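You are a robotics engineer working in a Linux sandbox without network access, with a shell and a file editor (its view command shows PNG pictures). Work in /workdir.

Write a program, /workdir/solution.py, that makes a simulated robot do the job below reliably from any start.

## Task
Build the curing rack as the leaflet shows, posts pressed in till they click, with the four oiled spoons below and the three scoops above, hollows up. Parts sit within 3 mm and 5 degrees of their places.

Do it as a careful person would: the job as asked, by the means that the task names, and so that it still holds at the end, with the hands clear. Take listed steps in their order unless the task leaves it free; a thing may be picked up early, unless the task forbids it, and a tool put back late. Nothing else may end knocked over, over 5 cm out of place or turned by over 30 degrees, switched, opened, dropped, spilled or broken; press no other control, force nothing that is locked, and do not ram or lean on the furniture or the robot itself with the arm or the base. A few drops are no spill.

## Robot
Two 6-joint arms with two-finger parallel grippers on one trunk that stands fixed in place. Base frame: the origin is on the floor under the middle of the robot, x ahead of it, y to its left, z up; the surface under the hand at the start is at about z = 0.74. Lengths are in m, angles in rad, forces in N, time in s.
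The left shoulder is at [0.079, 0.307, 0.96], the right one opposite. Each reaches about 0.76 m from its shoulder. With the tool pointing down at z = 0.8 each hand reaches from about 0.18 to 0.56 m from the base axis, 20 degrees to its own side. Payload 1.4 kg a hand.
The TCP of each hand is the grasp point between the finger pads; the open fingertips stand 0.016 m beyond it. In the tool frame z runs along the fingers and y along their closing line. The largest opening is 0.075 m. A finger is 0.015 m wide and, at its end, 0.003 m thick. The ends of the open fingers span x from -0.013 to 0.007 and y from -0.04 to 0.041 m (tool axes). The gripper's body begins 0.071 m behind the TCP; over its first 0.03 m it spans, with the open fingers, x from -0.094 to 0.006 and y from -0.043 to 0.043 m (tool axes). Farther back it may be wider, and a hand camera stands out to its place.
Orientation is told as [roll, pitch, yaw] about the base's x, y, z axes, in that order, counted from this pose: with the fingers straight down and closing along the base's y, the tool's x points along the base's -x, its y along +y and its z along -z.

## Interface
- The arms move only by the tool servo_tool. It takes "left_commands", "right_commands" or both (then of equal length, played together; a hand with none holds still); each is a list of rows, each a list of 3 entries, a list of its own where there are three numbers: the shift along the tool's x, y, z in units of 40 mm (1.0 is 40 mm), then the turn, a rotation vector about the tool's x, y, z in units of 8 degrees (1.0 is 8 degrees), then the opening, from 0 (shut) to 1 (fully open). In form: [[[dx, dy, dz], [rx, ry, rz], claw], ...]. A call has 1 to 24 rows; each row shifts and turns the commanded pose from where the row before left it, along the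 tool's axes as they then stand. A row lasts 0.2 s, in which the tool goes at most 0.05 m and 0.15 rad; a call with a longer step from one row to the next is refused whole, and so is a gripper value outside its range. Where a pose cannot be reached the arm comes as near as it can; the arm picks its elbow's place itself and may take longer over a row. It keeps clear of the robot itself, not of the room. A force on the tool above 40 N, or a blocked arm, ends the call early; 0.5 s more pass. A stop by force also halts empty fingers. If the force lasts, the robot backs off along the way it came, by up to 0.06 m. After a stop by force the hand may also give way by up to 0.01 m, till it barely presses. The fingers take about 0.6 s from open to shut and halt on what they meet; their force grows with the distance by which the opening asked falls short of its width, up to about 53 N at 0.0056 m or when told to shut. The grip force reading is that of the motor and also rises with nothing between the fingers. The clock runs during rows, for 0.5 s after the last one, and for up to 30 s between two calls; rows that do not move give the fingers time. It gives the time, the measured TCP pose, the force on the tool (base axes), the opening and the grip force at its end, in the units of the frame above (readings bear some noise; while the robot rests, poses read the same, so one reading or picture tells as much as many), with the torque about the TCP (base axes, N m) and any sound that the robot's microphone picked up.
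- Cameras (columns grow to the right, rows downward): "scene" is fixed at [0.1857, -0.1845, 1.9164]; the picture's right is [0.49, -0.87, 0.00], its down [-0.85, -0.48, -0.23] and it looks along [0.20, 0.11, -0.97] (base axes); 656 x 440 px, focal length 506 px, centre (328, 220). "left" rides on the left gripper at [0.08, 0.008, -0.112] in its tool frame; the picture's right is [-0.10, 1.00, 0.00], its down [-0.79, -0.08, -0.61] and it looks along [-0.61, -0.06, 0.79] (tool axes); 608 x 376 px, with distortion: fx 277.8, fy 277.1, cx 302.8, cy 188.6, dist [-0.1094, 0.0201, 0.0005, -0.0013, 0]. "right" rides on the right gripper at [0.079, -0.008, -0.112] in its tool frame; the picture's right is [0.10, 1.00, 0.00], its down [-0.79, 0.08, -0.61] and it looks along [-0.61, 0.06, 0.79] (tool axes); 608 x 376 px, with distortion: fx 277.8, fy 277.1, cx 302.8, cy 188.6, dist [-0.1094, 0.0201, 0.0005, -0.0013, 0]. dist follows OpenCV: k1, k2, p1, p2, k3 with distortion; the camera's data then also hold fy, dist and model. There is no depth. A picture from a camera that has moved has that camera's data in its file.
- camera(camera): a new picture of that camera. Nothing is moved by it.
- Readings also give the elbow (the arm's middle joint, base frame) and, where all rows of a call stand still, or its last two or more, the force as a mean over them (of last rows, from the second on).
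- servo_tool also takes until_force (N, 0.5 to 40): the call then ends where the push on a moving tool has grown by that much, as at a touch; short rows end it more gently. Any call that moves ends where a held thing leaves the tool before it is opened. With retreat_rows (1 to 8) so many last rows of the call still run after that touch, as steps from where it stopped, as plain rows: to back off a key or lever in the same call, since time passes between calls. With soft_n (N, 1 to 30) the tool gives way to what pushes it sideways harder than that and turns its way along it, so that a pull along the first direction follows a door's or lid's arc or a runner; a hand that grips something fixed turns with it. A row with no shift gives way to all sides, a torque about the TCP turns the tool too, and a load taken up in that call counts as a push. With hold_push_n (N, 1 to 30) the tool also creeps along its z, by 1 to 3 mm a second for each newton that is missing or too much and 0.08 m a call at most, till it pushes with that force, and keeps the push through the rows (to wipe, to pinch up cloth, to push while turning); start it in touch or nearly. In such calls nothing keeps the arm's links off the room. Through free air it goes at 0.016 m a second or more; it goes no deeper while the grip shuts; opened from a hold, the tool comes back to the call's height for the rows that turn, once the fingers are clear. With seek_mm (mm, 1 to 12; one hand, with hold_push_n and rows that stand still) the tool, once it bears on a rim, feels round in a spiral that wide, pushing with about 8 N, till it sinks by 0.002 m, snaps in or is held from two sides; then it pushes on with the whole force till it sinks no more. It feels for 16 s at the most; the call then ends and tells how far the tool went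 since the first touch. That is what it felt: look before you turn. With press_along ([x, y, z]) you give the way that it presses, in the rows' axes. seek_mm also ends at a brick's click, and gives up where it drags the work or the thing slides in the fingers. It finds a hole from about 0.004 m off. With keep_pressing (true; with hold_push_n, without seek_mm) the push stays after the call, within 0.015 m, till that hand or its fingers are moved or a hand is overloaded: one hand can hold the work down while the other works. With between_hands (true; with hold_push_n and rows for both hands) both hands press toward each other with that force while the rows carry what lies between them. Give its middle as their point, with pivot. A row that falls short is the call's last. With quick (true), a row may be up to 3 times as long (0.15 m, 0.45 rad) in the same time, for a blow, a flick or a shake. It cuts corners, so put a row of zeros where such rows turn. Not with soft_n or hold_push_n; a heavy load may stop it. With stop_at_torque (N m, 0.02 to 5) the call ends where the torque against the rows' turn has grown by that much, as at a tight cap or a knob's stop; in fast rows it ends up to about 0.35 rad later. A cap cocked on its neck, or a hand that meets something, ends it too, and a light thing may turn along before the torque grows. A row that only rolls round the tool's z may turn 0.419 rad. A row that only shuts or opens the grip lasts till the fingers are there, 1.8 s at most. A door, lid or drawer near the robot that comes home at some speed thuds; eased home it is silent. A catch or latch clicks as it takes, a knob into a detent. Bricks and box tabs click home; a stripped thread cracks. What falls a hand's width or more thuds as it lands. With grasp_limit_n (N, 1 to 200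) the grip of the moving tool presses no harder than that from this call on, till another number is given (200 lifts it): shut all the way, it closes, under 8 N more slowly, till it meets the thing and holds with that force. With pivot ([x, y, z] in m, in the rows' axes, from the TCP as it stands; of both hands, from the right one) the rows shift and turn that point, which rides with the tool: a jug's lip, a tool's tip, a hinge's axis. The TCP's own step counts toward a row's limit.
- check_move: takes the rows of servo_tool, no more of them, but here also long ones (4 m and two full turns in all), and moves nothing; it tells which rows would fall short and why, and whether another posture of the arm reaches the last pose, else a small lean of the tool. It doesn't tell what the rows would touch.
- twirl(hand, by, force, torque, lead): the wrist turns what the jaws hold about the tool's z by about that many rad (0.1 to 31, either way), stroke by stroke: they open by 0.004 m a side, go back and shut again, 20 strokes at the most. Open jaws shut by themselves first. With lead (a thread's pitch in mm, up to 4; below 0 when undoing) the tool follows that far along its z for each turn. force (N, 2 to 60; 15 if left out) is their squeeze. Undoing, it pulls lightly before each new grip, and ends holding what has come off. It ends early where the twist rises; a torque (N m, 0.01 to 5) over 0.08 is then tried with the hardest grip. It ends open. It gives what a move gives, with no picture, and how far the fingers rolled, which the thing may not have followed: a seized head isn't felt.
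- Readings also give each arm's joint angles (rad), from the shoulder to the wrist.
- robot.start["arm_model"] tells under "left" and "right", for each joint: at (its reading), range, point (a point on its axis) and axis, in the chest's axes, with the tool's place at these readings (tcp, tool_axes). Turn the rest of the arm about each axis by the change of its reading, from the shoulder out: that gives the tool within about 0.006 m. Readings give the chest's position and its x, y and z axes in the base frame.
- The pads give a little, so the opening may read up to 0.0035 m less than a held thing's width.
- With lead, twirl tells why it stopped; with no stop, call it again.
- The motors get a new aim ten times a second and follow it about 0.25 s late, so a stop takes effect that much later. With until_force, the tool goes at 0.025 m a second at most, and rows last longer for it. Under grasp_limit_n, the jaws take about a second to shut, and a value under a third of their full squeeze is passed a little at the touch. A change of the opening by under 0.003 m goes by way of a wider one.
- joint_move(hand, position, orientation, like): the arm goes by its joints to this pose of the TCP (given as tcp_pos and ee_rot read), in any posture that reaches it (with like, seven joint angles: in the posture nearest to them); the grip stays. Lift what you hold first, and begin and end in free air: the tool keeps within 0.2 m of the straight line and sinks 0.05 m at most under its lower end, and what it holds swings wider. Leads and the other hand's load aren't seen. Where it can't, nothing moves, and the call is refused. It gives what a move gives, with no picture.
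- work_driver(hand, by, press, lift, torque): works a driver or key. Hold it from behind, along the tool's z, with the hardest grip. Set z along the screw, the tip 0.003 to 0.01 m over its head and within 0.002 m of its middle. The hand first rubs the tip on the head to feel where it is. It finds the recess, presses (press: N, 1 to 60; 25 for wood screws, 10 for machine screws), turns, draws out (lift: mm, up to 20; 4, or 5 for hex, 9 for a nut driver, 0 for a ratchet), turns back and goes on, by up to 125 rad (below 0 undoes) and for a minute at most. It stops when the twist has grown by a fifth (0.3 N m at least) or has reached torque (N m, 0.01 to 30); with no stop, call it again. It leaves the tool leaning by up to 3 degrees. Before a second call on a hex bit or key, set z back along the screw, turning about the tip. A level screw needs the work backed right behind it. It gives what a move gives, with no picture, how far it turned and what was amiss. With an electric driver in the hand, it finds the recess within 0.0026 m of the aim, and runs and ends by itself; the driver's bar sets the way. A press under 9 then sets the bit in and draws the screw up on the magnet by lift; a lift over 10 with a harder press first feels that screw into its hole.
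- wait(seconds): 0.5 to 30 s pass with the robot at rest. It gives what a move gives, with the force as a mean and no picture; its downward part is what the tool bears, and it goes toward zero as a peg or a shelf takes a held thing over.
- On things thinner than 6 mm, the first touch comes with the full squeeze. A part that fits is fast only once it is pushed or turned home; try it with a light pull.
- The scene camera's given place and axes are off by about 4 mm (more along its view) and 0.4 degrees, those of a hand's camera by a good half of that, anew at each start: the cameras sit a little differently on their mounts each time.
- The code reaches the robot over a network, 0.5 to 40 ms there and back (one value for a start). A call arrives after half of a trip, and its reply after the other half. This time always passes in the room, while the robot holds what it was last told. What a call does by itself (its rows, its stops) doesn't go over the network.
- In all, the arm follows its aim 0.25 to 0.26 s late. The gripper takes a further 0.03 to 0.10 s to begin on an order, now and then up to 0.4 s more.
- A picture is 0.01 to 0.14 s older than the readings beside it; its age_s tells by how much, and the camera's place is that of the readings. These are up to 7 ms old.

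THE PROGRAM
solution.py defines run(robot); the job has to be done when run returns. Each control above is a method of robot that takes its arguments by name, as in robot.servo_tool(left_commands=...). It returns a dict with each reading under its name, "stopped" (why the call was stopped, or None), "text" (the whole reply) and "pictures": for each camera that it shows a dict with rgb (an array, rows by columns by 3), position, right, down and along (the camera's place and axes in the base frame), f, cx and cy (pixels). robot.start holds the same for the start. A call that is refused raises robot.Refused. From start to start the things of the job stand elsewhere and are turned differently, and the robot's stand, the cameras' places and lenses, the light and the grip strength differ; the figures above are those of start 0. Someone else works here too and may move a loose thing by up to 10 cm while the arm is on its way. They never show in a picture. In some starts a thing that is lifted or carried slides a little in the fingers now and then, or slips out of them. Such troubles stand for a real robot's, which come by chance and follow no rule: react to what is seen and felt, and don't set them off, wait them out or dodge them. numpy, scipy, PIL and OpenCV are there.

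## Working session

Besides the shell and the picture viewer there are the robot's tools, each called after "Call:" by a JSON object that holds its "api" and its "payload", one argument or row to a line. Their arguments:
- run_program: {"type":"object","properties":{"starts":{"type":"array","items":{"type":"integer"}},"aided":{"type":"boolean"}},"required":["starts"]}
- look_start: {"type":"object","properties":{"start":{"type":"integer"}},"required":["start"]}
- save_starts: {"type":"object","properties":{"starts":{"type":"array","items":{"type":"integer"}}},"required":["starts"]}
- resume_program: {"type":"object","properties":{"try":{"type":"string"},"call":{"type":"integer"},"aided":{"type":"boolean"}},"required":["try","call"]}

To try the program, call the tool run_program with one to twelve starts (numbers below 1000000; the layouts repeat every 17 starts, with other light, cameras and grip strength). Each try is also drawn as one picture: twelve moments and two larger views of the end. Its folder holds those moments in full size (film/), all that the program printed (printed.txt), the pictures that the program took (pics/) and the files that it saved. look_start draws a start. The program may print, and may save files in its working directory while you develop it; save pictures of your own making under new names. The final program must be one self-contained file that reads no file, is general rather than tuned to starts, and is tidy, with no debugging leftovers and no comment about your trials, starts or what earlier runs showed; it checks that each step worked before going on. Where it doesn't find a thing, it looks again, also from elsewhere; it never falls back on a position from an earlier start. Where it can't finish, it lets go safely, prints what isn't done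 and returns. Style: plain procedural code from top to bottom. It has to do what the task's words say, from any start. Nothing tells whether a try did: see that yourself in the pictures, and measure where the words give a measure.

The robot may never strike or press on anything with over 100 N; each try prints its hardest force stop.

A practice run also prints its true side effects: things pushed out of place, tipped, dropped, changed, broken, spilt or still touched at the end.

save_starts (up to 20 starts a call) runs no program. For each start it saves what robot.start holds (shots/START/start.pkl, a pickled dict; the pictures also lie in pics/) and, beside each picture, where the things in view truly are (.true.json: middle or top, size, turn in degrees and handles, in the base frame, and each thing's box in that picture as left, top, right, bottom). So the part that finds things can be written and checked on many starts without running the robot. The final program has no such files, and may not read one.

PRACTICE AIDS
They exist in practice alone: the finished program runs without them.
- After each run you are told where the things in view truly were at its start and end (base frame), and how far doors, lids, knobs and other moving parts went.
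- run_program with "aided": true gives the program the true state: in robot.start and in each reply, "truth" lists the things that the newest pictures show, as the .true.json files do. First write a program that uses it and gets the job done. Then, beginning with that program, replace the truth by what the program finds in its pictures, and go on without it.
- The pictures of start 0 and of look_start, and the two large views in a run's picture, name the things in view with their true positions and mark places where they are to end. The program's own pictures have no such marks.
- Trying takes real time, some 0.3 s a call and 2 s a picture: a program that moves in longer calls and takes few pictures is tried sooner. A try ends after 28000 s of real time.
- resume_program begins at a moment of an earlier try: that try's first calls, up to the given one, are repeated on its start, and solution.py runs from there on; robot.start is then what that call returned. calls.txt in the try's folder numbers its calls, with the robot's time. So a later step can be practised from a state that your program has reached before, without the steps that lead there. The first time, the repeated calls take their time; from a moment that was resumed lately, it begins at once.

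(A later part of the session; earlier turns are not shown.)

```bash
cd /workdir; cat dev/exp2.py; cat dev/mock.py; cat dev/ed.py
```

```text
def run(robot):
    _N['f'] = open('trace.txt', 'w')
    state = new_state(robot); rng = np.random.default_rng(int(robot.start["left_tcp_pos"][0] * 1e4))
    hand = ("left", "right")[rng.integers(2)]; tool = state["tools"][hand]; s = SIDE[hand]; out = []
    for e in (0.7, 0.85, 1.0, 1.3) * 2:
        xs = np.arange(300, 620, 1.0); yaw = rng.uniform(-90, 90); tilt = rng.uniform(0, 25)
        P = aim(xs, s * 200, 150, yaw, tilt); q = reach_for(tool, P)[0]
        P = P[np.argmin(abs(q[:, 2] - e))]
        if P[0, 3] > 530: P = shift(530 - P[0, 3]) @ P; P = shift(0, -s * np.arange(0, 260, 1.0)) @ P; P = P[np.argmin(abs(reach_for(tool, P)[0][:, 2] - e))]
        drive(state, hand, [reach_for(tool, shift(-40, 0, 40) @ P)[0]], 30)
        for mode in rng.permutation(4):
            slide(state, hand, shift(rng.normal(-12, 4), rng.normal(0, 10), 25) @ P); slide(state, hand, shift(z=10) @ P)
            T = shift(*rng.normal(0, 1, 2), 0) @ P; errs = []
            slide(state, hand, T, 5); gain = np.full(3, .5); last = np.zeros(3)
            A = turn(2, tool["angles"][0])[:3, :3]
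            for k in range(11):
                errs.append(miss(tool, T)); off = errs[-1] @ A
                if length(off * [1, 1, .5]) < 0.7 or k == 10: break
                if mode == 2:
                    gain = np.where(off * last > 0.6 * last ** 2, np.minimum(gain * 1.5, 1.3), np.where(off * last < 0, 0.4, gain)); last = off
                g = [0.5, 0.75, gain, np.array([0.4, 0.9, 0.7])][mode]
                nudge(state, hand, -A @ (g * off))
            down = []
            for z in (-4, -12):
                nudge(state, hand, [0, 0, z - miss(tool, T)[2]], 3); down.append(miss(tool, shift(z=z) @ T))
            out.append((e, reach_for(tool, P)[0][2], mode, errs, down))
            _pk.dump(out, open("out.pkl", "wb"))
from dv import *
class Fake:
    def __init__(s,state):
        s.st=state; s.p={h:joint_frames(T['base'],T['angles'])[-1] for h,T in state['tools'].items()}; s.w=dict(left=75,right=75); s.t=0; s.width=12
    def reply(s):
        r=dict(stopped=None,text='click',time=s.t)
        for h,P in s.p.items():
            r[h+'_tcp_pos']=(P[:3,3]+[0,0,740])/1000; r[h+'_ee_rot']=Rotation.from_matrix((P@turn(1,np.pi))[:3,:3]).as_euler('xyz'); r[h+'_gripper_width']=s.w[h]/1000; r[h+'_wrist_force']=[0,0,0]
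        return r
    def servo_tool(s,**k):
        for h in SIDE:
            for d,r,c in k.get(h+'_commands',[]):
                assert length(np.array(d))*40<50 and length(np.array(r))*8*DEG<.15,(d,r)
                s.p[h]=s.p[h]@motion(np.r_[np.array(d)*40,np.array(r)*8*DEG]); s.w[h]=c*75 if c else s.width; s.t+=.2
        s.t+=.5
        return s.reply()
def wrap(name):
    def deco(g):
        f=getattr(sol,name); setattr(sol,name,lambda *a,**k:g(f,*a,**k))
    return deco
out=[]
sol.look=lambda *a,**k:None
sol.FRICTION_LAG*=0; sol.LAG_PER_LOAD*=0; sol.press=lambda state,*a:state.update(snaps=state['snaps']+1); sol.look_for=lambda *a:None
@wrap('plan_fetch')
def _(f,state,things,goals,*a):
    p=f(state,things,goals,*a)
    if p is None: out.append('FAIL'+goals[0]['kind']+str([centre(t)[:2].round().tolist() for t in things]))
    else: out.append(f"{p['thing']['kind'][:3]}:{p['hand'][0]}{p['cost']:.0f}{'s'*p['skewed']}{'>'*(not p['direct'])}"); state['robot'].width=p['width']
    return p
@wrap('plan_route')
def _(f,state,tool,pose):
    r=f(state,tool,pose)
    if r is None: out.append(f"NOROUTE{tool['hand'][0]}{tool['pose'][:3,3].round()}{pose[:3,3].round()}{len(ways_out(state,tool,tool['pose']))},{len(ways_out(state,tool,pose))}")
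    return r
for n in ('pick','put'):
    @wrap(n)
    def _(f,*a,n=n):
        r=f(*a)
        if not r: out.append('!'+n)
        return r
def load(run):
    state,_=pickle.load(open(f'st_{run}.pkl','rb')); state['lost']=[]; state['snaps']=0; [t.update(failures=0,fast=False) for t in state['things'] if t['slot'] is not None]; state['field']=obstacle_field(state['heights'])
    for h,T in state['tools'].items():
        set_posture(state,h,readings_for(T,reach_for(T,PARK[h])[0]),75); T.update(lead=np.zeros(6),command=joint_frames(T['base'],T['angles'])[-1])
    state['robot']=Fake(state); take_readings(state,state['robot'].reply()); return state
if __name__=='__main__':
  for run in sys.argv[1:]:
    state=load(run); out.clear(); t0=time.process_time(); all(sol.do_step(state,g) for g in job_steps(state['board']))
    print(run[-2:],f"{time.process_time()-t0:.0f}s sim {state['robot'].t:.0f}s",' '.join(out),flush=True)
def sub(p,a,b):
    p='/workdir/src/'+p; s=open(p).read(); assert s.count(a)>=1,(p,a); open(p,'w').write(s.replace(a,b))
def between(p,a,b,new):
    p='/workdir/src/'+p; s=open(p).read(); i=s.index(a); j=s.index(b,i) if b else len(s); open(p,'w').write(s[:i]+new+s[j:])
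```

```bash
cd /workdir; cat dev/dv.py dev/ov.py dev/tr.py dev/lk.py dev/pst.py dev/held.py; ls runs; df -h /workdir | tail -1
```

```text
import os; os.environ['OMP_NUM_THREADS']='1'; os.environ['OPENBLAS_NUM_THREADS']='1'
import pickle,numpy as np,cv2,time,types,sys
import sol; from sol import *
from mont import mont
np.set_printoptions(precision=2,suppress=True,linewidth=200)
NAMES={'drip board':'board','oiled spoon':'spoon','oiled scoop':'scoop','rack post':'post'}
def true_pose(t):
    k=NAMES.get(t['name'],t['name']); c=np.array(t['centre'])*1000
    return k,shift(c[0],c[1],c[2]-740)@turn(2,t['yaw']*DEG)@shift(0,0,-t['size'][2]*500)
def draw(state,view,things=None,scale=2,fits=()):
    im=cv2.resize(view['rgb'].clip(0,255).astype('u1')[:,:,::-1],None,fx=scale,fy=scale,interpolation=cv2.INTER_CUBIC)
    sc=stage(state,view); cam=view['pose'] if 'pose' in view and things=='fixed' else world_pose(state['tools'][view['hand']]['camera'])
    for i,(t,_) in enumerate(sc):
        e=outline(sc,i,view,cam,200)
        if e is None: continue
        pl,w=edge_peaks(view,e,3); s=(w*np.exp(-.5*(pl/.8)**2)).max(1)
        for p,k in zip(e['pixels'],s):
            cv2.circle(im,tuple(int(x) for x in np.round(((p+.5)*scale-.5)*8)),6,(255,80,0) if k>.4 else (0,0,255),-1,cv2.LINE_AA,3)
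    return im
def old(name):
    L=pickle.load(open(f'/workdir/runs/{name}/log.pkl','rb')); C=[l for l in L if l['tag']=='cal']
    st=dict(C[0]['read']); f={h:[l for l in C if l['cam']==h][0] for h in SIDE}
    st['pictures']={h:f[h]['pic'] for h in SIDE}
    for h in SIDE:
        for k in('_tcp_pos','_ee_rot'): st[h+k]=f[h]['read'][h+k]
    T={}
    for l in L:
        for t in l['truth']: T[(t['name'],tuple(t['centre']))]=t
    return L,C,new_state(types.SimpleNamespace(start=st)),list(T.values())
import json,glob
def readlog(run):
    f=open(f'/workdir/runs/{run}/log.pkl','rb')
    while True:
        try: n,kw,r=pickle.load(f)
        except Exception: return
        yield n,kw,r
def unpack(r):
    for p in r.get('pictures',{}).values():
        if p['rgb'].ndim<3: p['rgb']=cv2.imdecode(p['rgb'],1)
    return r
def truth_of(run):
    T={}
    for f in glob.glob(f"/workdir/shots/{int(run.split('start')[1])%17}/pics/*.true.json"):
        for t in json.load(open(f))['things']: T[(t['name'],tuple(t['centre']))]=t
    return list(T.values())
def survey_views(run,n=16):
    V=[]
    for name,kw,r in readlog(run):
        unpack(r)
        if name=='start': state=new_state(types.SimpleNamespace(start=r))
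        elif name=='camera':
            V.append(new_view(state,kw['camera'],r['pictures'][kw['camera']]))
            if len(V)==n: break
        else: take_readings(state,r)
    return state,V
def centre(t): s=SHAPES[t['kind']]; return apply(world_pose(t),((s['low']+s['high'])/2)[None])[0]
def yaw_of(P): return np.arctan2(P[1,0],P[0,0])/DEG
def tilt_of(P): return np.arccos(np.clip(P[2,2],-1,1))/DEG
def compare(state,T):
    b=[t for t in T if t['name']=='drip board'][0]; B=true_pose(b)[1]; E=state['board']['pose']
    if B[1,0]>0: B=B@turn(2,np.pi)
    A=shift(*B[:3,3]-E[:3,3]); out=[]; pairs=[]
    for t in T:
        k,P=true_pose(t); c=np.array(t['centre'])*1000-[0,0,740]; cand=things_of(state,k)
        if not cand: out.append('MISSING '+k); continue
        m=min(cand,key=lambda x:length(apply(A,centre(x)[None])[0]-c))
        if length(apply(A,centre(m)[None])[0]-c)>25: out.append('MISSING '+k)
        else: pairs.append((k,t,m,c))
    a=np.array([centre(m)[:2] for _,_,m,_ in pairs]); c=np.array([c[:2] for *_,c in pairs]); am,cm=a.mean(0),c.mean(0); th=np.angle(((c-cm)@[1,1j]*np.conj((a-am)@[1,1j])).sum())
    A=shift(*cm)@turn(2,th)@shift(*-am); errs=[]
    for k,t,m,c in pairs:
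        e=apply(A,centre(m)[None])[0]-c; P=A@world_pose(m); per=360 if k in('spoon','scoop') else 180; dy=(yaw_of(P)-t['yaw']+per/2)%per-per/2 if k not in('spacer','post') else 0; dt=tilt_of(P)-t['tilt']; errs.append(length(e))
        if length(e)>2.5 or abs(dy)>2 or abs(dt)>5: out.append(f"{k}{e.round(1)} dyaw {dy:.1f} tilt {tilt_of(P):.0f}/{t['tilt']}")
    return f'rms {np.sqrt(np.mean(np.square(errs))):.1f} gauge {cm-am} {th/DEG:.2f} '+'; '.join(out)
def topdown(state,V,z=16):
    P=map_points(z); acc=np.zeros(MAP_SHAPE+(3,)); W=np.zeros(MAP_SHAPE)
    for v in V:
        _,w=look_up(state,v,labels_of(state,v),P); cam=world_pose(recall(state,v)); w=w**2
        acc+=w[...,None]*sample(v['rgb'],project(v,apply(inverse(cam),P)))*np.array([95,110,100])/plain_colour(v['table']); W+=w
    im=(acc/(W[...,None]+1e-30)).clip(0,255).astype('u1')[:,:,::-1].copy()
    if 'heights' in state:
        H=cv2.resize(state['heights'],MAP_SHAPE[::-1],interpolation=cv2.INTER_NEAREST); col=cv2.applyColorMap((H*.9).clip(0,255).astype('u1'),cv2.COLORMAP_JET); im[H>0]=im[H>0]//2+col[H>0]//2
        cv2.drawContours(im,cv2.findContours(cv2.resize((state['table']>0).astype('u1'),MAP_SHAPE[::-1]),0,1)[0],-1,(255,255,0))
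    for t in state['things']:
        if t['slot'] is not None: cv2.drawContours(im,cv2.findContours(footprint(t['kind'],world_pose(t),MAP_CORNER,MAP_SHAPE),1,1)[0],-1,(255,0,255))
    return im[::-1,::-1].copy()
_P={}
def pics(run):
    if run not in _P: _P[run]={i:r['pictures'][kw['camera']] for i,(n,kw,r) in enumerate(readlog(run)) if n=='camera'}
    return _P[run]
def rgb_of(run,n):
    p=pics(run)[n]; return cv2.imdecode(p['rgb'],1) if p['rgb'].ndim<3 else p['rgb']
def lookstate(run,n):
    state,hand,focus=pickle.load(open(f'/workdir/runs/{run}/lk/{n}.pkl','rb')); pic=dict(pics(run)[n],rgb=rgb_of(run,n))
    state['robot']=types.SimpleNamespace(camera=lambda camera:dict(pictures={camera:pic})); return state,hand,focus
def zoom(rgb,x,y,w,h,s,gamma=1):
    im=cv2.resize(np.ascontiguousarray(rgb[max(0,y-h//2):y+h//2,max(0,x-w//2):x+w//2,::-1]).astype('u1'),None,fx=s,fy=s,interpolation=cv2.INTER_CUBIC); return (255*(im/255.)**gamma).astype('u1')
import sys,re
for run in sys.argv[1:]:
    out=[]
    for l in open(f'/workdir/runs/{run}/trace.txt'):
        m=re.match(r'\[(\d+) (\d+)s\] (.*)',l)
        if not m: out.append(l.strip()[:150]); continue
        n,t,s=m.groups(); s=s.strip(); w=s.split()
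        if w[0]=='PLAN': out.append(f"| {n} "+(s if w[1]=='NONE' else ''.join(x[:3] for x in s[5:s.index('[')].split())+(':l' if ' left ' in s else ':r')+re.search(r'tilt (\d+)',s)[1]+('' if 'direct' in s else '>')+('s' if 'skewed' in s else '')))
        elif w[0] in('pick','line_up','engage') and w[1]=='False': out.append('!'+w[0])
        elif w[0]=='travel' and 'False' in s: out.append('!travel')
        elif w[0]=='put': out.append('!put' if w[1]=='False' else re.sub(r'\s+',' ',s[s.index('off')+4:]).replace('[ ','[').replace(' fast','F').replace('. ',' '))
        elif w[0]=='feel': out.append('f'+w[1])
        elif w[0]=='FORGET': out.append(f'FORGET@{n}:'+w[1])
        elif w[0]=='IDENTIFY': out.append('ID'+w[1]+s[s.index('->'):].replace("'",''))
        elif w[0]=='STOPPED': out.append(f'STOP@{n}')
        elif w[0]=='HEARD': out.append(w[1])
        elif w[0]=='set_aside': out.append('ASIDE')
        elif w[0]=='SURVEY': out.append(s)
        elif w[0]=='STEP': out.append('\n' if 'True' in s else 'FAILED\n')
    print('==',run,' '.join(out))
import sys,re
from dv import *
run,a,b=sys.argv[1],int(sys.argv[2]),int(sys.argv[3]); names=sys.argv[4:]
T={}
if names:
  for i,(n,kw,r) in enumerate(readlog(run)):
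    if i>b: break
    if i>=a: T[i]=' '.join(f"<{t['centre'][0]*1000:.0f} {t['centre'][1]*1000:.0f} {t['centre'][2]*1000-740:.0f} y{t['yaw']:.0f} t{t['tilt']}>" for nm in names for t in r.get('truth',[]) if t['name']==nm)
last=None
for l in open(f'/workdir/runs/{run}/trace.txt'):
    m=re.match(r'\[(\d+) (\d+)s\] (.*)',l)
    if m and a<=int(m[1])<=b:
        s=re.sub(r'\s+',' ',m[3]).replace('[ ','[').replace(' ]',']').replace('-0. ','0 ').replace('. ',' ').replace('-0.]','0]').replace('.]',']').replace('[0 0 0 0 0 0]','0')
        t=T.get(int(m[1]),''); print(m[1],s[:170],t if t!=last else ''); last=t
import sys,cv2; from mont import mont
run=sys.argv[1]; ns=sys.argv[2:]
ims=[cv2.imread(f'../runs/{run}/lk/{n}.jpg') for n in ns]
mont(ims,2 if len(ns)<5 else 3,'../v/a.png',ns,1 if len(ns)<5 else .66)
from dv import *
import re,os
def rel(B,P): return inverse(B)@P
for run in sys.argv[1:]:
    ev={}
    for l in open(f'../runs/{run}/trace.txt'):
        m=re.match(r'\[(\d+) \d+s\] +put True (spoon|scoop) board \[([^\]]*)\]',l)
        if m: ev[int(m[1])]=(m[2],np.array(m[3].split(),float))
    out=[]
    for i,(n,kw,r) in enumerate(readlog(run)):
        if i in ev and 'truth' in r:
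            kind,g=ev[i]; T=r['truth']; b=[t for t in T if t['name']=='drip board']
            if not b: continue
            nxt=min(int(f[:-4]) for f in os.listdir(f'../runs/{run}/lk') if f.endswith('pkl') and int(f[:-4])>i)
            st=pickle.load(open(f'../runs/{run}/lk/{nxt}.pkl','rb'))[0]; Be=st['board']['pose']
            th=min(things_of(st,kind),key=lambda t:length(world_pose(t)[:3,3]-apply(Be,g[None])[0])); e=rel(Be,world_pose(th))
            B=shift(*np.array(b[0]['centre'])*1000-[0,0,749])@turn(2,(b[0]['yaw']%180-180)*DEG)
            c=[apply(inverse(B),(np.array(t['centre'])*1000-[0,0,740])[None])[0] for t in T if t['name']=='oiled '+kind]
            mid=(SHAPES[kind]['low']+SHAPES[kind]['high'])/2; G=g+[0,0,mid[2]]
            c=min(c,key=lambda p:length(p-G))-G; em=apply(e,mid[None])[0]-G
            out.append(f"{i}{kind[1]} T{c[0]:.0f},{c[1]:.1f},{c[2]:.0f} E{em[0]:.1f},{em[1]:.1f},{em[2]:.1f}")
    print(run[-2:],' | '.join(out))
from dv import *
for run in sys.argv[1:]:
    out=[];cur=[]
    fs=sorted(int(f[:-4]) for f in os.listdir(f'../runs/{run}/lk') if f.endswith('pkl'))
    for i,(n,kw,r) in enumerate(readlog(run)):
        if n!='camera' or i not in fs[:-1] or 'truth' not in r: continue
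        st,hand,focus=pickle.load(open(f'../runs/{run}/lk/{fs[fs.index(i)+1]}.pkl','rb'))
        s0,h0,f0=pickle.load(open(f'../runs/{run}/lk/{i}.pkl','rb'))
        if not f0 or f0[0]['kind']!='scoop' or len(f0)>2:
            if cur: out.append(' '.join(cur)); cur=[]
            continue
        t=f0[0]; view=new_view(s0,h0,unpack(r)['pictures'][h0]); sol.photograph=lambda *a:view; look(s0,h0,f0)
        b=[x for x in r['truth'] if x['name']=='drip board']
        if not b or len(f0)<2: continue
        B=shift(*np.array(b[0]['centre'])*1000-[0,0,749])@turn(2,(b[0]['yaw']%180-180)*DEG); e=apply(inverse(s0['board']['pose']),middle_of(t)[None])[0]
        c=min([apply(inverse(B),(np.array(x['centre'])*1000-[0,0,740])[None])[0] for x in r['truth'] if x['name']=='oiled scoop'],key=lambda p:length(p-e))
        cur.append(f"{'H' if in_hand(t) else 'R'}{c[1]-9.5:.1f}/{(c-e)[1]:.1f},{(c-e)[2]:.1f}"+('' if in_hand(t) else ' |'))
    print(run[-2:],' '.join(out+cur),flush=True)
002_start1
003_start1
004_start1
004_start18
005_start1
005_start10
005_start18
005_start3
006_start34
006_start35
006_start36
006_start37
006_start38
006_start39
006_start40
006_start41
006_start42
007_start43
007_start44
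007_start45
007_start46
007_start47
007_start48
007_start49
007_start50
008_start1
008_start3
009_start3
010_start52
010_start53
010_start54
010_start55
010_start56
010_start57
010_start60
010_start61
011_start1
012_start1
012_start2
012_start3
012_start4
012_start5
012_start6
013_start1
013_start2
013_start5
014_start1
014_start2
/dev/vda        252G  6.3G   75G   8% /
```

```bash
cd /workdir/dev; cat slips.py | head -30; python ov.py 010_start52 010_start54 010_start60 010_start61 | cut -c1-900
```

```text
import sys,re,numpy as np
for run in sys.argv[1:]:
    held=False; out=[]; last=''
    for l in open(f'/workdir/runs/{run}/trace.txt'):
        m=re.match(r'\[(\d+) (\d+)s\] +(.*)',l)
        if not m: continue
        s=m[3]
        if s.startswith('claw'): held=s.startswith('claw 0') 
        if s.startswith('look') and held:
            g=re.findall(r'([a-z ]+) \[([^\]]*)\]',s)
            if len(g)>1:
                v=np.array(g[1][1].split(),float)
                if np.abs(v[:3]).max()>2.5 or np.abs(v[3:]).max()>4: out.append(f"{m[1]}{last[:2]}:{g[1][0].strip()[:7]}{v.round().astype(int).tolist()}".replace(' ',''))
        else: last=s
    print(run[-2:],len(out),' '.join(out[:14]))
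== 010_start52 SURVEY missing [] | 36 pos:r40 f8.0 snap [0.4 0.4]F | 82 pos:r30 f8.6 snap [0.6 0.5]F | 123 pos:r10 f8.2 snap [0.4 0.3]F | 154 pos:r10 f6.0 snap [0.2 0.2]F 
 | 184 spobowcom:r20 f71.8 f-0.1 [0.6 0.2] 
 | 215 spohancom:r10 f75.2 f1.0 [1.1 0.2] 
 | 243 spo:l4> f1.2 [1.8 0.5] | 268 spo:r10 f0.3 [0.4 1 ] | 296 spo:l20 f0.5 [1 1.2] | 324 spo:l20 f0.2 [0.9 1.1] | 348 spo:l10 f1.0 [1.3 0.7] 
 | 375 spa:l0 f56.2 f1.2 [0.4 0.9] | 400 spa:l0 f54.5 f0.0 [0.8 1.1] | 425 spa:r10 f54.8 f-0.3 [0.7 1.8] | 451 spa:r0 f55.7 f2.6 [0.5 1.2] 
 | 479 scobowcom:r30 FORGET@482:scoop !pick ID3-> [] | 492 scobowcom:r30 f29.6 f1.1 [0.4 0.3] 
 | 527 scohancom:r10 f29.5 f6.3 !put f27.1 f0.8 [0.7 0.4] 
 | 589 sco:l30 f0.5 [1.3 1.4] | 620 sco:l25s f1.3 [3.7 1.5] | 657 sco:l20 f0.6 [1 0.7] | 680 sco:l25s f1.5 [1.4 1.6] 

== 010_start54 SURVEY missing [] | 36 pos:r30 f10.5 snap [0 0.]F | 80 pos:r20 f7.3 snap [0.5 0.4]F | 112 pos:r10 f7.9 snap [0.4 0.4]F | 137 pos:r10 f6.4 snap [0.4 0.4]F 
 | 168 spobowcom:r10 f74.6 f-0.2 [0.8 0.4] 
 | 209 spohancom:r0 f74.1 f0.1 [0.6 0.3] 
 | 239 spo:l17 f1.9 [1.1 0.6] | 266 spo:l20 f2.9 [1.5 1.2] | 289 spo:l20 f0.3 [1.2 0.7] | 315 spo:l10 f1.5 [1.8 0.6] 
 | 353 spa:l10 f51.5 f-1.0 [1.5 0.6] | 378 spa:l0 f55.2 f0.7 [0.7 1 ] | 402 spa:r0 f53.4 f-1.4 [1.3 0.8] | 430 spa:r0 f54.9 f2.4 [0.8 0.6] 
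 | 456 scobowcom:r20 f28.6 f4.0 [0.8 0.6] 
 | 492 scohancom:r0 f28.1 f0.6 [1.1 0.5] 
 | 521 sco:l30 f0.7 [2.1 1.1] | 549 sco:l30 f0.9 [1.5 1.1] | 578 sco:r20 f0.6 [1.5 1.6] | 603 sco:r20 f1.1 [1.2 1.1] | 630 sco:l10 f2.5 [2.9 1 ] | 658 sco:l29 f1.3 [1.9 1.1] | 695 sco:l10 f0.7 [2.5 0.5] 

== 010_start60 SURVEY missing [] | 36 pos:r20 f5.7 snap [0.6 0.6]F | 78 pos:r20 f8.5 snap [1.1 1 ]F | 105 pos:r10 f7.0 snap [0.3 0.3]F | 132 pos:r10 f7.5 snap [0.3 0.3]F 
 | 173 spobowcom:r10 f75.0 f-0.1 [0.8 0.8] 
 | 215 spohancom:r0 f72.6 f2.7 [0.4 0.4] 
 | 245 spo:l7 f1.7 [1.5 0.5] | 277 spo:l20 f1.2 [1.7 1.7] | 302 spo:l20 f0.1 [1.8 0.9] | 325 spo:l11 f2.0 [0.8 0.3] | 351 spo:l10 f1.8 [1.2 0.6] 
 | 379 spa:l10 f54.7 f0.2 [0.8 0.5] | 404 spa:r30 f55.5 f1.2 [0.5 2.1] | 430 spa:r10 !pick | 438 spa:r10 !pick | 446 spa:r10 !pick | 454 spa:r10 !pick | 462 spa:r0 f52.1 f-1.1 [1.7 1.1] | 486 spa:r20 f53.8 f-1.0 [1 1.9] 
 | 517 scobowcom:r20 FORGET@523:scoop !pick ID3-> [] | 535 scobowcom:r10 f31.7 f11.0 !put f24.1 f0.4 [1.1 0.5] 
 | 580 scohancom:r10s f24.1 f0.5 [1.1 0.4] 
 | 610 sco:l34 f-0.1 [1.7 1.5] | 635 sco:l33 f-0.1 [0.8 1.3] | 659 sco:l16 f1.1 [1.2 1 ] | 695 sco:l30 f0.5 [2.5 2.5] | 718 sco:r29 f1.2 [1.5 0.8] 

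== 010_start61 SURVEY missing [] | 36 pos:r50 f7.6 snap [0.1 0.1]F | 78 pos:r40 f7.8 snap [0.1 0.1]F | 123 pos:r20 f11.2 f8.6 snap [0.6 0.6]F | 188 pos:r10 f7.1 snap [0.4 0.4]F 
 | 216 spobowcom:l38 f74.6 f1.7 [0.6 0.2] 
 | 249 spohancom:r32s FORGET@254:spoon !pick ID3-> [] | 264 spohancom:r30 f77.6 f2.4 [0.9 0.4] 
 | 308 spo:l10 f1.5 [0.7 0.6] | 341 spo:l20 f0.4 [0.6 0.6] | 364 spo:l20 f1.3 [1.2 0.6] | 387 spo:l10 f1.2 [0.9 0.5] 
 | 417 spa:l0 f54.0 f-0.8 [0.8 1.2] | 443 spa:l0 f55.1 f1.1 [0.5 0.8] | 466 spa:r25 f53.6 f-0.9 [1.1 1.6] | 498 spa:r0 f54.0 f-0.4 [1 0.4] 
 | 528 scobowcom:r45 f27.2 f0.9 [1 0.2] 
 | 558 scohancom:r20 f28.3 f5.4 !put f26.5 f4.3 [1.5 0.3] 
 | 600 sco:l30 f2.1 [2.7 0.9] | 639 sco:l29 f0.4 [1.6 0.9] | 662 sco:l30 f1.5 [2.8 3.8] | 689 sco:l10 f3.4 [2.4 1.2] | 713 sco:l9 f2.3 [2 0.7] | 744 sco:l10 f0.8 [2.3 0.5] | 765 sco:l0 f1.0 [1.2 0.7] | 789 sco:r30 f0.9 [1.7 1.2] | 812 sco:r38 f0.9 [1.3 1 ] 
```

```bash
cd /workdir/dev; python slips.py 010_start5{2,3,4,5,6,7} 010_start6{0,1} | cut -c1-600
```

```text
52 2 50sl:post[4,0,1,0,-2,0] 693sl:scoop[0,-1,1,-7,0,-1]
53 1 86sl:post[3,0,0,0,-2,0]
54 0 
55 3 217sl:spoonb[6,0,5,0,-2,-1] 405sl:spoon[0,0,3,4,0,0] 589sl:scoopb[3,0,-2,0,-12,0]
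56 8 515sl:spoonb[1,0,0,0,-5,-1] 571sl:spoonb[-1,-1,-6,-2,2,0] 626sl:spoonb[-3,-1,-6,-2,7,-1] 740sl:spoonb[-2,0,-1,0,6,0] 763sl:spoonb[6,0,3,0,-12,1] 807sl:spoonb[-8,0,-6,-1,5,0] 1073sl:spoonb[-2,0,0,0,-4,0] 1341sl:spoonb[2,0,-3,0,-2,0]
57 2 382sl:spoonh[-1,0,1,0,5,0] 457tr:spoonh[-3,0,2,0,6,0]
60 0 
61 1 675sl:scoop[0,0,4,-1,0,1]
```

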